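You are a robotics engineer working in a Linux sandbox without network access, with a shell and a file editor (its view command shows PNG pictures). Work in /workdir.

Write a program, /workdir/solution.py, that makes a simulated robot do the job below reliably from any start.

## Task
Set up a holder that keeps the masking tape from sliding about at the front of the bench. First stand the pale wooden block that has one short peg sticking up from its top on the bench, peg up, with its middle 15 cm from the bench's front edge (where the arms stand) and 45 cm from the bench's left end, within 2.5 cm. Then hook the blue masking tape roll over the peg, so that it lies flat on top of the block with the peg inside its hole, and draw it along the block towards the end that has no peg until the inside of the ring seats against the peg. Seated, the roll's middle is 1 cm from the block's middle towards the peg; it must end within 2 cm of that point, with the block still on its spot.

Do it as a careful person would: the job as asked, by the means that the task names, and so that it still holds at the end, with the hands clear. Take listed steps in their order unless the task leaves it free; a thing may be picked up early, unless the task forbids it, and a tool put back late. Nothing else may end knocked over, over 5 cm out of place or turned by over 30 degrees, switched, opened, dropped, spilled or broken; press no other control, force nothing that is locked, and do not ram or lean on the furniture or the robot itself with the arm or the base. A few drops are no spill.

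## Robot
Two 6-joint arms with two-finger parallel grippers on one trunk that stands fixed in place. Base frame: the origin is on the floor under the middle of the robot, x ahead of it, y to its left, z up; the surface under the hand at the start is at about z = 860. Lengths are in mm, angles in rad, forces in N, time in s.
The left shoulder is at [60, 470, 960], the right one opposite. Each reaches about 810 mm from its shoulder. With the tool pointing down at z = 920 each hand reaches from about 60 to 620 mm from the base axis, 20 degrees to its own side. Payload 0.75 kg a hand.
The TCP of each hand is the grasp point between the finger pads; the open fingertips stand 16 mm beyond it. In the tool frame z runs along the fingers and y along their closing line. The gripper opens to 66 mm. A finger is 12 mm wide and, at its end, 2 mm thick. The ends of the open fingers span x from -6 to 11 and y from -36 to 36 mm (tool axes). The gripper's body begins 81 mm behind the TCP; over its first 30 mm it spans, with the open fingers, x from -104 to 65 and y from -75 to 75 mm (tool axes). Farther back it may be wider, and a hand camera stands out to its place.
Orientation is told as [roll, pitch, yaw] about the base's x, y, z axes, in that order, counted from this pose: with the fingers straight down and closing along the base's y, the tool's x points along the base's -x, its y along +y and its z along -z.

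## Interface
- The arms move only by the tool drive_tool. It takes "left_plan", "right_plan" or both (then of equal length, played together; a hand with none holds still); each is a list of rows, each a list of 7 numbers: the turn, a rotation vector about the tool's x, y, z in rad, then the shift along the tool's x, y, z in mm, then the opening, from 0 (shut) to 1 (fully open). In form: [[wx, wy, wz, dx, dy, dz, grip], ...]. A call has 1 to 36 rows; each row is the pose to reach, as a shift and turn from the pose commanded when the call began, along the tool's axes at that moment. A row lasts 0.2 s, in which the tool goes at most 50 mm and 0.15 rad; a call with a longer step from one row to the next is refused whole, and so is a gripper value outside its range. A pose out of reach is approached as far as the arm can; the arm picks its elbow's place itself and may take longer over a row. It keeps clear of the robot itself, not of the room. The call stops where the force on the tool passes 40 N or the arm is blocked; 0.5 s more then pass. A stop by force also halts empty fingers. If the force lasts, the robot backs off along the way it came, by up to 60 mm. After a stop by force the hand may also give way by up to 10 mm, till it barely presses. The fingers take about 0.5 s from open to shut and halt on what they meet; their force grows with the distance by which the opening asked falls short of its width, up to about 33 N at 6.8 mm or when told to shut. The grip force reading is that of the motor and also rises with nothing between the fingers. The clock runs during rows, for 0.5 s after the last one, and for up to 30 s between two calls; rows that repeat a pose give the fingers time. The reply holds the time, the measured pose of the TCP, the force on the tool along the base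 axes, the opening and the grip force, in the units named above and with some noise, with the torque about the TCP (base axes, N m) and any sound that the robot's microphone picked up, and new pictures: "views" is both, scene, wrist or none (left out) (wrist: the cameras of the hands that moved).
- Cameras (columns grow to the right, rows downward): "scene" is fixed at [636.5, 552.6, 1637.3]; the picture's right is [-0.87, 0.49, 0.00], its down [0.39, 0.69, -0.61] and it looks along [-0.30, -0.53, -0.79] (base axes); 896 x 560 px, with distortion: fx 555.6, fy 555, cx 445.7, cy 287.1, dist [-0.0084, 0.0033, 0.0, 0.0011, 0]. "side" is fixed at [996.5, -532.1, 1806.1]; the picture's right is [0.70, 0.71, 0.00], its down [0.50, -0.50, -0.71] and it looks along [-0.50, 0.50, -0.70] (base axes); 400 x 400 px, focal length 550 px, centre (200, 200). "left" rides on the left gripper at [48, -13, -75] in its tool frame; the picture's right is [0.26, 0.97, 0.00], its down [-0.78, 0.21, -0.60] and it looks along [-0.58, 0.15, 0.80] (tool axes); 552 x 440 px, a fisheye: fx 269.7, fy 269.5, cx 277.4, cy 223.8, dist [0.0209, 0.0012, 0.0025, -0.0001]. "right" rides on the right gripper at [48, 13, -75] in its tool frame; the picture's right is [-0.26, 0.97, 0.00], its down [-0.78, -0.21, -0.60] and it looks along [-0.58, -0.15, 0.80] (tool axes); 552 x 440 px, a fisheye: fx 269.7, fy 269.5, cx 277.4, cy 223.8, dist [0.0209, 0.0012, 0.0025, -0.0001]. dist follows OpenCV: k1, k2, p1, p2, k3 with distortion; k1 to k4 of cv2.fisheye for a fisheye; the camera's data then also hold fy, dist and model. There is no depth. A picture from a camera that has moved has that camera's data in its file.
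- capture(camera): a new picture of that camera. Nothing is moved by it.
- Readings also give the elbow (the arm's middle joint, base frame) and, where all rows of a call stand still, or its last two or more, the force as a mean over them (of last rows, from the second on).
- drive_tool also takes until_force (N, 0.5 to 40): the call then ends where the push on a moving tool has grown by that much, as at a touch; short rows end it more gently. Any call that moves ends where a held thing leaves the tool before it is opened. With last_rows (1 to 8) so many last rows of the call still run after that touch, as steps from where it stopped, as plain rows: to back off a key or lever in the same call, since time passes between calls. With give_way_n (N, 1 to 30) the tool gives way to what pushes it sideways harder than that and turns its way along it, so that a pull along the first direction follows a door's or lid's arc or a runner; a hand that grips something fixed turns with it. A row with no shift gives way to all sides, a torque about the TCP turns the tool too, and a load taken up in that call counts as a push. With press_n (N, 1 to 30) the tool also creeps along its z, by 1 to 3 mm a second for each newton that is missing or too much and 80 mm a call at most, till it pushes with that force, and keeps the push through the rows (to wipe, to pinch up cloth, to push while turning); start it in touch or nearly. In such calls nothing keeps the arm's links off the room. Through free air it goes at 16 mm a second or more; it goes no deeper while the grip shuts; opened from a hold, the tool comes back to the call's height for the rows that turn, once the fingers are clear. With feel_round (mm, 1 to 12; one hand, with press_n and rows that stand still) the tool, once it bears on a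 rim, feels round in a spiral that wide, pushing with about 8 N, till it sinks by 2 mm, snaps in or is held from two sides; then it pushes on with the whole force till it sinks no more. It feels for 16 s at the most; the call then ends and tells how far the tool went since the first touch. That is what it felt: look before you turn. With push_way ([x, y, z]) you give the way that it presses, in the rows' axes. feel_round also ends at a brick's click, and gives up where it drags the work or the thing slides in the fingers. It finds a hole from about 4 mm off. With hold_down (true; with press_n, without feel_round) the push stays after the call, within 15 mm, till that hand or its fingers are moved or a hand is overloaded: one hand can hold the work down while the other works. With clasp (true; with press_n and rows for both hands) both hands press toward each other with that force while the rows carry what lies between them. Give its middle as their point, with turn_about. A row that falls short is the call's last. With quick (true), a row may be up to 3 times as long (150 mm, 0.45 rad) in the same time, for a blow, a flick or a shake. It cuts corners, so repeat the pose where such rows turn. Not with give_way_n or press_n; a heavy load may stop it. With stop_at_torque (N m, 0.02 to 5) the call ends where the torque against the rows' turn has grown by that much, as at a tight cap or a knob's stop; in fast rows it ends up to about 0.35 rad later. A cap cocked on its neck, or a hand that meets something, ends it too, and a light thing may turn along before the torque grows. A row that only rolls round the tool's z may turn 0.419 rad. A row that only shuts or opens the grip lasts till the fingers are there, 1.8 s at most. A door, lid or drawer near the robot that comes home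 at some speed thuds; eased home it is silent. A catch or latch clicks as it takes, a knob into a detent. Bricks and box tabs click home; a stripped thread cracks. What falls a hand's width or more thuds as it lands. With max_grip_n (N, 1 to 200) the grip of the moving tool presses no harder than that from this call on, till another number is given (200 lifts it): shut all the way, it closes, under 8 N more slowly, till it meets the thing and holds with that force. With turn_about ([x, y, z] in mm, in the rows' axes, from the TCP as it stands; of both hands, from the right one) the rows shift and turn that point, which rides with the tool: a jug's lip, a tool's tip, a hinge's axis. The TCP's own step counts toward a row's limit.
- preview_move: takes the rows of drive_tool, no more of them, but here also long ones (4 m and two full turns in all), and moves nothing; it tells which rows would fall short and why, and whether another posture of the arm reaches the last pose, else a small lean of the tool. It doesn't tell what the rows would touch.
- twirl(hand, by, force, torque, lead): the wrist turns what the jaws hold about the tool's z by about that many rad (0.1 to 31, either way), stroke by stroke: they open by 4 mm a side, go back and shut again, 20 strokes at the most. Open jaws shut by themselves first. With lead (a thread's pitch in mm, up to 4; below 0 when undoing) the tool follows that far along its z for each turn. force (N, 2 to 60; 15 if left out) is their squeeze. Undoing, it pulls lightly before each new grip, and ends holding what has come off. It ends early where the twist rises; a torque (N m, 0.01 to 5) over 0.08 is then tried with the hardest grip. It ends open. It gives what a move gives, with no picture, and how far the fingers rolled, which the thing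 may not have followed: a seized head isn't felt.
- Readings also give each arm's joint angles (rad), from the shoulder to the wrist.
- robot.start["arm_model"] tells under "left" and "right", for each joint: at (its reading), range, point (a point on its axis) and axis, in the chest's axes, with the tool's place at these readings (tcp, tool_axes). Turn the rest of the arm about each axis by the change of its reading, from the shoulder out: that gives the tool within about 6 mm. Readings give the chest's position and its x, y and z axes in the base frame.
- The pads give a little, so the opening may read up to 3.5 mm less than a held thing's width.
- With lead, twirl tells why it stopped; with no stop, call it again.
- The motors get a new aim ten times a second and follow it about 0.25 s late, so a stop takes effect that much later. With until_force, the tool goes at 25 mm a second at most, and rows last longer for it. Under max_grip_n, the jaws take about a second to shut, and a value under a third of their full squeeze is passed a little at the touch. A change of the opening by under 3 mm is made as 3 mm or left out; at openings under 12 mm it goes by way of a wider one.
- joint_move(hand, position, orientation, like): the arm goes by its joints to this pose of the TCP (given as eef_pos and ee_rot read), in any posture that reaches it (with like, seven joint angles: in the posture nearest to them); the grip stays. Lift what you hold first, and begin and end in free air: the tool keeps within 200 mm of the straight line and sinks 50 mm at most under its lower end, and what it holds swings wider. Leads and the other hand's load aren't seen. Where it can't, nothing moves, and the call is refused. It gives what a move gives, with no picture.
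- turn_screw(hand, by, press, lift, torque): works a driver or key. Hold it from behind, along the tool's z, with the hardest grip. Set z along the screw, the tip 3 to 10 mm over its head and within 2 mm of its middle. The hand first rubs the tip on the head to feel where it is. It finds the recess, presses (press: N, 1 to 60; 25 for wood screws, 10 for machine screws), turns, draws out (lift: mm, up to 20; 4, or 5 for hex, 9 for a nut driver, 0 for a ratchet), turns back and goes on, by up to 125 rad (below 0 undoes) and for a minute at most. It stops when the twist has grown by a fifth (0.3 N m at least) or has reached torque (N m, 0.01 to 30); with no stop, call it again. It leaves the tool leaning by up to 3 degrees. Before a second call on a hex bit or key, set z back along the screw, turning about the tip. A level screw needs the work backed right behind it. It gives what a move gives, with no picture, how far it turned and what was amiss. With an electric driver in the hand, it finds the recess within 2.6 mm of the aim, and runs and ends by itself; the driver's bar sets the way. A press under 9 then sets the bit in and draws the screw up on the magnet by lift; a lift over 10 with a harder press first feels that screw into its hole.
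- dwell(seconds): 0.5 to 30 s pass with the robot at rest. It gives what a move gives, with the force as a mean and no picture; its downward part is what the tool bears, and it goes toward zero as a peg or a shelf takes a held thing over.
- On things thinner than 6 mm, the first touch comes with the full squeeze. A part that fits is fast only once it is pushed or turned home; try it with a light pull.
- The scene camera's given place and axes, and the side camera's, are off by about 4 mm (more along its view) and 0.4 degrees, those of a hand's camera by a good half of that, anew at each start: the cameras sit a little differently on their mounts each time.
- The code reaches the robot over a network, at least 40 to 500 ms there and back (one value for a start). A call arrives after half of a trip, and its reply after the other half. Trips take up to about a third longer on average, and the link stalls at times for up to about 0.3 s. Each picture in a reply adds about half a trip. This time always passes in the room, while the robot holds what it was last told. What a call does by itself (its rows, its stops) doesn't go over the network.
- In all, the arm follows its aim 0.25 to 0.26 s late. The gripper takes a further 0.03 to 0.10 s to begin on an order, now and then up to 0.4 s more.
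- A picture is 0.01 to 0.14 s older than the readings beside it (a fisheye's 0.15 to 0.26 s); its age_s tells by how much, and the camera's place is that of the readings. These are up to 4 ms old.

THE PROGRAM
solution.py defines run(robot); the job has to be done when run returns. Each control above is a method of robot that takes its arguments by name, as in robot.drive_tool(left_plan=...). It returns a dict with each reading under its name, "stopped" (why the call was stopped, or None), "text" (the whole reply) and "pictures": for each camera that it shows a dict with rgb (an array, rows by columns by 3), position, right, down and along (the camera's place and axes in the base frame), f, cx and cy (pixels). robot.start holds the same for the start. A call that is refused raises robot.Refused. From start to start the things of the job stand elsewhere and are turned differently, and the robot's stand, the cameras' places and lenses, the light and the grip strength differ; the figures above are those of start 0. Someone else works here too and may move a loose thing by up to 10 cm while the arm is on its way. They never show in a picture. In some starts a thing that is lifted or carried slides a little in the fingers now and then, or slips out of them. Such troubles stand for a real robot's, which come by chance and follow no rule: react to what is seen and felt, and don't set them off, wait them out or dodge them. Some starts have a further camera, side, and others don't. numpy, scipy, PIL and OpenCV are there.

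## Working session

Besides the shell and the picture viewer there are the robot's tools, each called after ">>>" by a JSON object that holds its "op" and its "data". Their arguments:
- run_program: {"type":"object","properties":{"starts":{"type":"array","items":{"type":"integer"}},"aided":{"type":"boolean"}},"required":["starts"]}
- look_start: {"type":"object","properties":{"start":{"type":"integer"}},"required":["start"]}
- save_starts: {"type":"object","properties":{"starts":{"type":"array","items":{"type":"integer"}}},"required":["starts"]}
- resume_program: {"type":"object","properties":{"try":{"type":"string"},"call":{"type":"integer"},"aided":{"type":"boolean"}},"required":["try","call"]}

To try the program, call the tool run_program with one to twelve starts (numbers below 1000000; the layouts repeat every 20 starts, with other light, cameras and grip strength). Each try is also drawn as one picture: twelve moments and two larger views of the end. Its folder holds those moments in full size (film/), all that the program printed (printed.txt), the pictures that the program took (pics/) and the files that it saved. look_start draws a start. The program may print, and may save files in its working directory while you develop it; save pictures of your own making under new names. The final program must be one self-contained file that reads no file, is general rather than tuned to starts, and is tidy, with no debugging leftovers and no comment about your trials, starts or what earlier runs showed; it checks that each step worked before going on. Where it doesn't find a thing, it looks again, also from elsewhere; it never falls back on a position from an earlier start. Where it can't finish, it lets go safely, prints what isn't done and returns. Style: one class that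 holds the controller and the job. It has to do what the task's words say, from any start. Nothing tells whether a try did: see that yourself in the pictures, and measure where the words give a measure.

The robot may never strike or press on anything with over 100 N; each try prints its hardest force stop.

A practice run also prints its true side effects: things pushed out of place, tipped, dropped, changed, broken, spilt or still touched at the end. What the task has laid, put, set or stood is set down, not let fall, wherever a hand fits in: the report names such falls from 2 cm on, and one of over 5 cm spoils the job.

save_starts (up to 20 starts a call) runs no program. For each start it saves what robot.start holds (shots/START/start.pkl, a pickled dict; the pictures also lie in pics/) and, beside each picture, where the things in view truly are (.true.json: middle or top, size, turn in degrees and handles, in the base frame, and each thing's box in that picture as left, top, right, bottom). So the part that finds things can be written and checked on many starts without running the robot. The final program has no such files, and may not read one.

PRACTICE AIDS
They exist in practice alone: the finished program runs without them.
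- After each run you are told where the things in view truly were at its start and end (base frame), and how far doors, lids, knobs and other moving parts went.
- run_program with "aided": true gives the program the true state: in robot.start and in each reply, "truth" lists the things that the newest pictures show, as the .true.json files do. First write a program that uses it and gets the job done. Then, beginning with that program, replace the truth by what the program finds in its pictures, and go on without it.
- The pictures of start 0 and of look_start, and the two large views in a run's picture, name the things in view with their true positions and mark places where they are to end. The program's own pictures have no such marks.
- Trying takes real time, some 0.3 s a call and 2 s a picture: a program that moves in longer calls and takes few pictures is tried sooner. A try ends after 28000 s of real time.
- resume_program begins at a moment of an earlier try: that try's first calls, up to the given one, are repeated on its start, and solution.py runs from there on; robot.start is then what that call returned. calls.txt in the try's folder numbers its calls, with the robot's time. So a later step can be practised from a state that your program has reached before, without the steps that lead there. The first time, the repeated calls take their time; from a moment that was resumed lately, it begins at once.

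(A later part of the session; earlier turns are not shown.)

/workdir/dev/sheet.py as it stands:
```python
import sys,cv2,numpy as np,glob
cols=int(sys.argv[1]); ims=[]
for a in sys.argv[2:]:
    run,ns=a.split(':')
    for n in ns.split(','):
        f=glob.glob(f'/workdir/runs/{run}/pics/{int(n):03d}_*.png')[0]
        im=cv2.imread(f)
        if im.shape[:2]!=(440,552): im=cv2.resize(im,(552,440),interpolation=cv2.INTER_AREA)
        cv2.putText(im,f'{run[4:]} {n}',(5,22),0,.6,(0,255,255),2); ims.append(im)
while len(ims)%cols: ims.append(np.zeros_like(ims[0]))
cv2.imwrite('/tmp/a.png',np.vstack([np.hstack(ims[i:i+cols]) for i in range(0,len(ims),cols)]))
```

>>> {"op": "run_program", "data": {"starts": [123570,135791,147912,159133,161354,173575,185796,197917,209138,211359]}}

```text
start 123570: the program ran to its end; ended at 148 s after 138 calls; force stops 0; side effects: none; picture: runs/028_start123570/film.png
truly, at the start (base frame, mm): dowelled rail middle [427.0, -195.0, 880.0], turned -90.0 degrees; front of the bench top [400.0, -500.0, 860.0], turned -90.0 degrees; masking tape middle [384.0, 290.0, 872.0], turned 52.0 degrees; dowel peg middle [427.0, -235.0, 900.0], slid to 0.0 (shut 0.0, open 18.0); pine lid panel middle [546.0, -175.0, 868.0], turned -90.0 degrees; walnut panel middle [541.0, -365.0, 868.0], turned -90.0 degrees; bench dog middle [600.0, 25.0, 886.0], turned -90.0 degrees; sanding block middle [516.0, -515.0, 875.0], turned -19.0 degrees; top drawer unit drawer middle [508.0, -270.0, 650.0], slid to 0.0 (shut 0.0, open 445.0); oil brush middle [619.0, -560.0, 868.0], turned 85.0 degrees; oil dish middle [501.0, -620.0, 875.0], turned -82.0 degrees
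truly, at the end (base frame, mm): dowelled rail middle [416.0, 51.0, 880.0], turned -90.0 degrees; front of the bench top [400.0, -500.0, 860.0], turned -90.0 degrees; masking tape middle [416.0, 44.0, 912.0], turned -4.0 degrees; sanding block middle [516.0, -515.0, 875.0], turned -19.0 degrees; walnut panel middle [541.0, -365.0, 868.0], turned -90.0 degrees; oil dish middle [501.0, -620.0, 875.0], turned -82.0 degrees; pine lid panel middle [546.0, -175.0, 868.0], turned -90.0 degrees; oil brush middle [619.0, -560.0, 868.0], turned 85.0 degrees
truly, parts that move: dowel peg slides from 0 (shut) to 18 (open) mm: 0 at the start, 0 to 0 on the way, 0 at the end; top drawer unit drawer slides from 0 (shut) to 445 (open) mm: 0 at the start, 0 to 0 on the way, 0 at the end
Done: the block is on its spot and the roll is seated against the peg.

start 135791: the program ran to its end; ended at 152 s after 138 calls; force stops 0; side effects: none; picture: runs/028_start135791/film.png
truly, at the start (base frame, mm): dowelled rail middle [442.0, -188.0, 880.0], turned -90.0 degrees; front of the bench top [350.0, -500.0, 860.0], turned -90.0 degrees; masking tape middle [325.0, 242.0, 872.0], turned 85.0 degrees; dowel peg middle [442.0, -228.0, 900.0], slid to 0.0 (shut 0.0, open 18.0); bench dog middle [550.0, 25.0, 886.0], turned -90.0 degrees; pine lid panel middle [605.0, -115.0, 868.0], turned -90.0 degrees; walnut panel middle [600.0, -305.0, 868.0], turned -90.0 degrees; sanding block middle [575.0, -455.0, 875.0], turned -19.0 degrees
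truly, at the end (base frame, mm): dowelled rail middle [368.0, 60.0, 880.0], turned -91.0 degrees; front of the bench top [350.0, -500.0, 860.0], turned -90.0 degrees; masking tape middle [371.0, 52.0, 912.0], turned 44.0 degrees; sanding block middle [575.0, -455.0, 875.0], turned -19.0 degrees; oil dish middle [560.0, -560.0, 875.0], turned -82.0 degrees; walnut panel middle [600.0, -305.0, 868.0], turned -90.0 degrees; dowel peg middle [367.0, 20.0, 900.0], slid to 0.0 (shut 0.0, open 18.0)
truly, parts that move: dowel peg slides from 0 (shut) to 18 (open) mm: 0 at the start, 0 to 0 on the way, 0 at the end
Done: the block is on its spot and the roll is seated against the peg.

start 147912: the program ran to its end; ended at 337 s after 230 calls; force stops 0; side effects: none; picture: runs/028_start147912/film.png
truly, at the start (base frame, mm): dowelled rail middle [352.0, -144.0, 880.0], turned -90.0 degrees; masking tape middle [436.0, 283.0, 872.0], turned 168.0 degrees; dowel peg middle [352.0, -184.0, 900.0], slid to 0.0 (shut 0.0, open 18.0); bench dog middle [650.0, 25.0, 886.0], turned -90.0 degrees; pine lid panel middle [593.0, -175.0, 868.0], turned -90.0 degrees
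truly, at the end (base frame, mm): dowelled rail middle [472.0, 51.0, 880.0], turned -89.0 degrees; front of the bench top [450.0, -500.0, 860.0], turned -90.0 degrees; masking tape middle [469.0, 43.0, 912.0], turned 113.0 degrees; sanding block middle [563.0, -515.0, 875.0], turned -19.0 degrees; walnut panel middle [588.0, -365.0, 868.0], turned -90.0 degrees; oil dish middle [548.0, -620.0, 875.0], turned -82.0 degrees
truly, parts that move: dowel peg slides from 0 (shut) to 18 (open) mm: 0 at the start, 0 to 0 on the way, 0 at the end; top drawer unit drawer slides from 0 (shut) to 445 (open) mm: 0 at the start, 0 to 0 on the way, 0 at the end; second drawer unit drawer slides from 0 (shut) to 445 (open) mm: 0 at the start, 0 to 0 on the way, 0 at the end
Looking again, as the block has been moved.
Looking again, as the block slipped out of the fingers.
Looking again, as the roll slipped out of the fingers.
Done: the block is on its spot and the roll is seated against the peg.

start 159133: the program ran to its end; ended at 185 s after 138 calls; force stops 0; side effects: none; picture: runs/028_start159133/film.png
truly, at the start (base frame, mm): dowelled rail middle [413.0, 17.0, 880.0], turned -90.0 degrees; front of the bench top [450.0, -500.0, 860.0], turned -90.0 degrees; masking tape middle [511.0, 329.0, 872.0], turned -174.0 degrees; dowel peg middle [413.0, -23.0, 900.0], slid to 0.0 (shut 0.0, open 18.0); bench dog middle [650.0, 25.0, 886.0], turned -90.0 degrees
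truly, at the end (base frame, mm): dowelled rail middle [470.0, 46.0, 880.0], turned -90.0 degrees; front of the bench top [450.0, -500.0, 860.0], turned -90.0 degrees; masking tape middle [464.0, 38.0, 912.0], turned 130.0 degrees
truly, parts that move: dowel peg slides from 0 (shut) to 18 (open) mm: 0 at the start, 0 to 0 on the way, 0 at the end; top drawer unit drawer slides from 0 (shut) to 445 (open) mm: 0 at the start, 0 to 0 on the way, 0 at the end
Done: the block is on its spot and the roll is seated against the peg.

start 161354: the program ran to its end; ended at 176 s after 134 calls; force stops 0; side effects: none; picture: runs/028_start161354/film.png
truly, at the start (base frame, mm): dowelled rail middle [368.0, -156.0, 880.0], turned -90.0 degrees; front of the bench top [400.0, -500.0, 860.0], turned -90.0 degrees; masking tape middle [436.0, 287.0, 872.0], turned 22.0 degrees; dowel peg middle [368.0, -196.0, 900.0], slid to 0.0 (shut 0.0, open 18.0); pine lid panel middle [543.0, -175.0, 868.0], turned -90.0 degrees; bench dog middle [600.0, 25.0, 886.0], turned -90.0 degrees; walnut panel middle [538.0, -365.0, 868.0], turned -90.0 degrees
truly, at the end (base frame, mm): dowelled rail middle [422.0, 49.0, 880.0], turned -91.0 degrees; front of the bench top [400.0, -500.0, 860.0], turned -90.0 degrees; masking tape middle [423.0, 42.0, 912.0], turned -32.0 degrees; sanding block middle [513.0, -515.0, 875.0], turned -19.0 degrees; walnut panel middle [538.0, -365.0, 868.0], turned -90.0 degrees; oil dish middle [498.0, -620.0, 875.0], turned -82.0 degrees; pine lid panel middle [543.0, -175.0, 868.0], turned -90.0 degrees; oil brush middle [616.0, -560.0, 868.0], turned 85.0 degrees
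truly, parts that move: dowel peg slides from 0 (shut) to 18 (open) mm: 0 at the start, 0 to 0 on the way, 0 at the end; top drawer unit drawer slides from 0 (shut) to 445 (open) mm: 0 at the start, 0 to 0 on the way, 0 at the end; second drawer unit drawer slides from 0 (shut) to 445 (open) mm: 0 at the start, 0 to 0 on the way, 0 at the end
Done: the block is on its spot and the roll is seated against the peg.

start 173575: the program ran to its end; ended at 242 s after 174 calls; force stops 0; side effects: none; picture: runs/028_start173575/film.png
truly, at the start (base frame, mm): dowelled rail middle [305.0, -252.0, 880.0], turned -90.0 degrees; front of the bench top [400.0, -500.0, 860.0], turned -90.0 degrees; masking tape middle [432.0, 208.0, 872.0], turned -98.0 degrees; dowel peg middle [305.0, -292.0, 900.0], slid to 0.0 (shut 0.0, open 18.0); pine lid panel middle [552.0, -175.0, 868.0], turned -90.0 degrees; walnut panel middle [547.0, -365.0, 868.0], turned -90.0 degrees; bench dog middle [600.0, 25.0, 886.0], turned -90.0 degrees; sanding block middle [522.0, -515.0, 875.0], turned -19.0 degrees
truly, at the end (base frame, mm): dowelled rail middle [424.0, 46.0, 880.0], turned -90.0 degrees; front of the bench top [400.0, -500.0, 860.0], turned -90.0 degrees; masking tape middle [424.0, 39.0, 912.0], turned -152.0 degrees; sanding block middle [522.0, -515.0, 875.0], turned -19.0 degrees; walnut panel middle [547.0, -365.0, 868.0], turned -90.0 degrees; oil dish middle [507.0, -620.0, 875.0], turned -82.0 degrees; pine lid panel middle [552.0, -175.0, 868.0], turned -90.0 degrees; oil brush middle [625.0, -560.0, 868.0], turned 85.0 degrees
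truly, parts that move: dowel peg slides from 0 (shut) to 18 (open) mm: 0 at the start, 0 to 0 on the way, 0 at the end; top drawer unit drawer slides from 0 (shut) to 445 (open) mm: 0 at the start, 0 to 0 on the way, 0 at the end; second drawer unit drawer slides from 0 (shut) to 445 (open) mm: 0 at the start, 0 to 0 on the way, 0 at the end
Done: the block is on its spot and the roll is seated against the peg.

start 185796: the program ran to its end; ended at 252 s after 172 calls; force stops 0; side effects: none; picture: runs/028_start185796/film.png
truly, at the start (base frame, mm): dowelled rail middle [394.0, -132.0, 880.0], turned -90.0 degrees; front of the bench top [450.0, -500.0, 860.0], turned -90.0 degrees; masking tape middle [469.0, 259.0, 872.0], turned 172.0 degrees; dowel peg middle [394.0, -172.0, 900.0], slid to 0.0 (shut 0.0, open 18.0); pine lid panel middle [610.0, -175.0, 868.0], turned -90.0 degrees; bench dog middle [650.0, 25.0, 886.0], turned -90.0 degrees; walnut panel middle [605.0, -365.0, 868.0], turned -90.0 degrees
truly, at the end (base frame, mm): dowelled rail middle [473.0, 49.0, 880.0], turned -88.0 degrees; front of the bench top [450.0, -500.0, 860.0], turned -90.0 degrees; masking tape middle [470.0, 41.0, 912.0], turned 115.0 degrees; sanding block middle [580.0, -515.0, 875.0], turned -19.0 degrees; walnut panel middle [605.0, -365.0, 868.0], turned -90.0 degrees; oil dish middle [565.0, -620.0, 875.0], turned -82.0 degrees
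truly, parts that move: dowel peg slides from 0 (shut) to 18 (open) mm: 0 at the start, 0 to 0 on the way, 0 at the end; top drawer unit drawer slides from 0 (shut) to 445 (open) mm: 0 at the start, 0 to 0 on the way, 0 at the end
Looking again, as the block has been moved.
Looking again, as the roll slipped out of the fingers.
Done: the block is on its spot and the roll is seated against the peg.

start 197917: the program ran to its end; ended at 230 s after 176 calls; force stops 0; side effects: none; picture: runs/028_start197917/film.png
truly, at the start (base frame, mm): dowelled rail middle [460.0, -125.0, 880.0], turned -90.0 degrees; front of the bench top [450.0, -500.0, 860.0], turned -90.0 degrees; masking tape middle [512.0, 277.0, 872.0], turned 126.0 degrees; dowel peg middle [460.0, -165.0, 900.0], slid to 0.0 (shut 0.0, open 18.0); pine lid panel middle [591.0, -175.0, 868.0], turned -90.0 degrees; walnut panel middle [586.0, -365.0, 868.0], turned -90.0 degrees; bench dog middle [650.0, 25.0, 886.0], turned -90.0 degrees
truly, at the end (base frame, mm): dowelled rail middle [473.0, 53.0, 880.0], turned -89.0 degrees; front of the bench top [450.0, -500.0, 860.0], turned -90.0 degrees; masking tape middle [476.0, 45.0, 912.0], turned 78.0 degrees; sanding block middle [561.0, -515.0, 875.0], turned -19.0 degrees; walnut panel middle [586.0, -365.0, 868.0], turned -90.0 degrees; oil dish middle [546.0, -620.0, 875.0], turned -82.0 degrees
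truly, parts that move: dowel peg slides from 0 (shut) to 18 (open) mm: 0 at the start, 0 to 0 on the way, 0 at the end; top drawer unit drawer slides from 0 (shut) to 445 (open) mm: 0 at the start, 0 to 0 on the way, 0 at the end; second drawer unit drawer slides from 0 (shut) to 445 (open) mm: 0 at the start, 0 to 0 on the way, 0 at the end
Done: the block is on its spot and the roll is seated against the peg.

start 209138: the program ran to its end; ended at 163 s after 137 calls; force stops 0; side effects: none; picture: runs/028_start209138/film.png
truly, at the start (base frame, mm): dowelled rail middle [391.0, -58.0, 880.0], turned -90.0 degrees; front of the bench top [400.0, -500.0, 860.0], turned -90.0 degrees; masking tape middle [406.0, 239.0, 872.0], turned -6.0 degrees; dowel peg middle [391.0, -98.0, 900.0], slid to 0.0 (shut 0.0, open 18.0); bench dog middle [600.0, 25.0, 886.0], turned -90.0 degrees; pine lid panel middle [655.0, -103.0, 868.0], turned -90.0 degrees; walnut panel middle [655.0, -302.0, 868.0], turned -90.0 degrees
truly, at the end (base frame, mm): dowelled rail middle [422.0, 41.0, 880.0], turned -90.0 degrees; front of the bench top [400.0, -500.0, 860.0], turned -90.0 degrees; masking tape middle [422.0, 34.0, 912.0], turned -59.0 degrees; sanding block middle [625.0, -443.0, 875.0], turned -19.0 degrees; oil dish middle [610.0, -558.0, 875.0], turned -82.0 degrees; walnut panel middle [655.0, -302.0, 868.0], turned -90.0 degrees
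truly, parts that move: dowel peg slides from 0 (shut) to 18 (open) mm: 0 at the start, 0 to 0 on the way, 0 at the end; top drawer unit drawer slides from 0 (shut) to 445 (open) mm: 0 at the start, 0 to 0 on the way, 0 at the end
Done: the block is on its spot and the roll is seated against the peg.

start 211359: the program ran to its end; ended at 219 s after 147 calls; force stops 0; side effects: none; picture: runs/028_start211359/film.png
truly, at the start (base frame, mm): dowelled rail middle [414.0, -151.0, 880.0], turned -90.0 degrees; front of the bench top [400.0, -550.0, 860.0], turned -90.0 degrees; masking tape middle [479.0, 165.0, 872.0], turned 5.0 degrees; dowel peg middle [414.0, -191.0, 900.0], slid to 0.0 (shut 0.0, open 18.0); bench dog middle [600.0, -25.0, 886.0], turned -90.0 degrees; pine lid panel middle [655.0, -157.0, 868.0], turned -90.0 degrees
truly, at the end (base frame, mm): dowelled rail middle [422.0, -1.0, 880.0], turned -90.0 degrees; front of the bench top [400.0, -550.0, 860.0], turned -90.0 degrees; masking tape middle [419.0, -9.0, 912.0], turned -48.0 degrees; sanding block middle [625.0, -497.0, 875.0], turned -19.0 degrees; dowel peg middle [421.0, -41.0, 900.0], slid to 0.0 (shut 0.0, open 18.0); walnut panel middle [650.0, -357.0, 868.0], turned -90.0 degrees
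truly, parts that move: dowel peg slides from 0 (shut) to 18 (open) mm: 0 at the start, 0 to 0 on the way, 0 at the end; top drawer unit drawer slides from 0 (shut) to 445 (open) mm: 0 at the start, 0 to 0 on the way, 0 at the end
Looking again, as the right hand does not see the block.
Done: the block is on its spot and the roll is seated against the peg.
```

```bash
cd /workdir; md5sum solution.py runs/028_start211359/solution.py runs/027_start21540/solution.py; ls runs/028_start211359/pics/*.png | xargs -n1 basename | tr '\n' ' ' | cut -c1-260; echo; n=$(ls runs/028_start211359/pics/*_right.png | sed -n '2,4p' | xargs -n1 basename | cut -c1-3 | paste -sd,); python dev/sheet.py 3 028_start211359:$n; grep -h -o "Looking again.*" runs/027_*/printed.txt runs/028_*/printed.txt | sort | uniq -c
```

```text
af81763011542fa81817ed11f362f57b  solution.py
af81763011542fa81817ed11f362f57b  runs/028_start211359/solution.py
af81763011542fa81817ed11f362f57b  runs/027_start21540/solution.py
000_left.png 000_right.png 000_scene.png 000_side.png 003_scene.png 004_scene.png 005_side.png 006_scene.png 007_scene.png 012_right.png 017_right.png 024_scene.png 025_scene.png 029_right.png 034_right.png 043_right.png 048_right.png 053_right.png 066_right.p

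      5 Looking again, as the block has been moved.
      1 Looking again, as the block slipped out of the fingers.
      1 Looking again, as the right hand does not see the block.
      1 Looking again, as the roll has been moved.
      2 Looking again, as the roll slipped out of the fingers.
```

View /tmp/a.png

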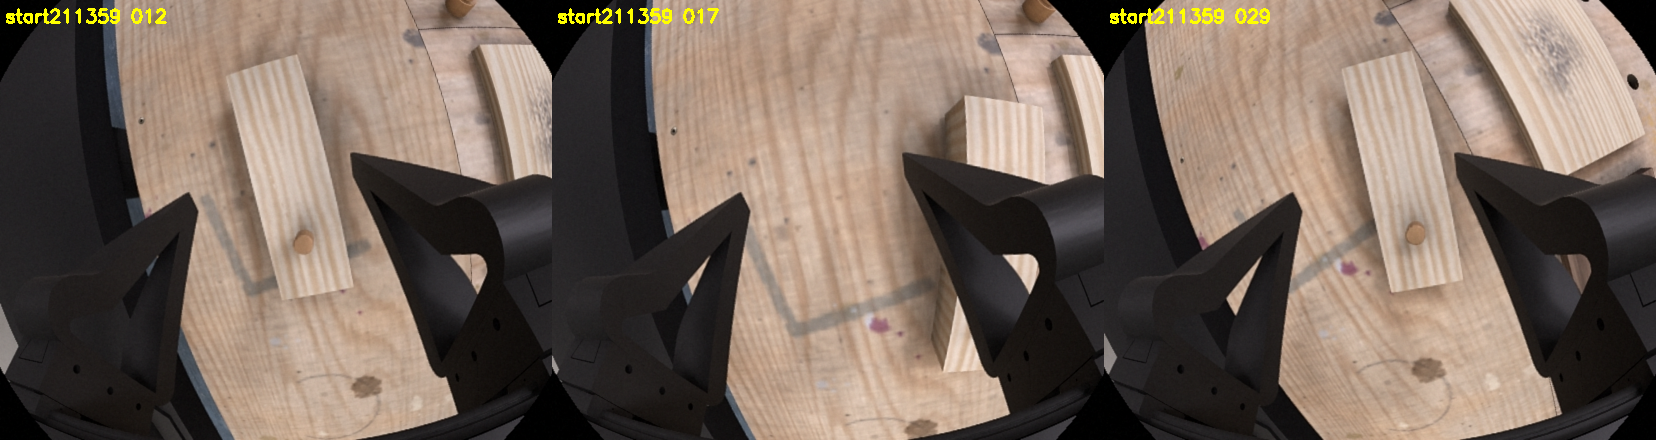

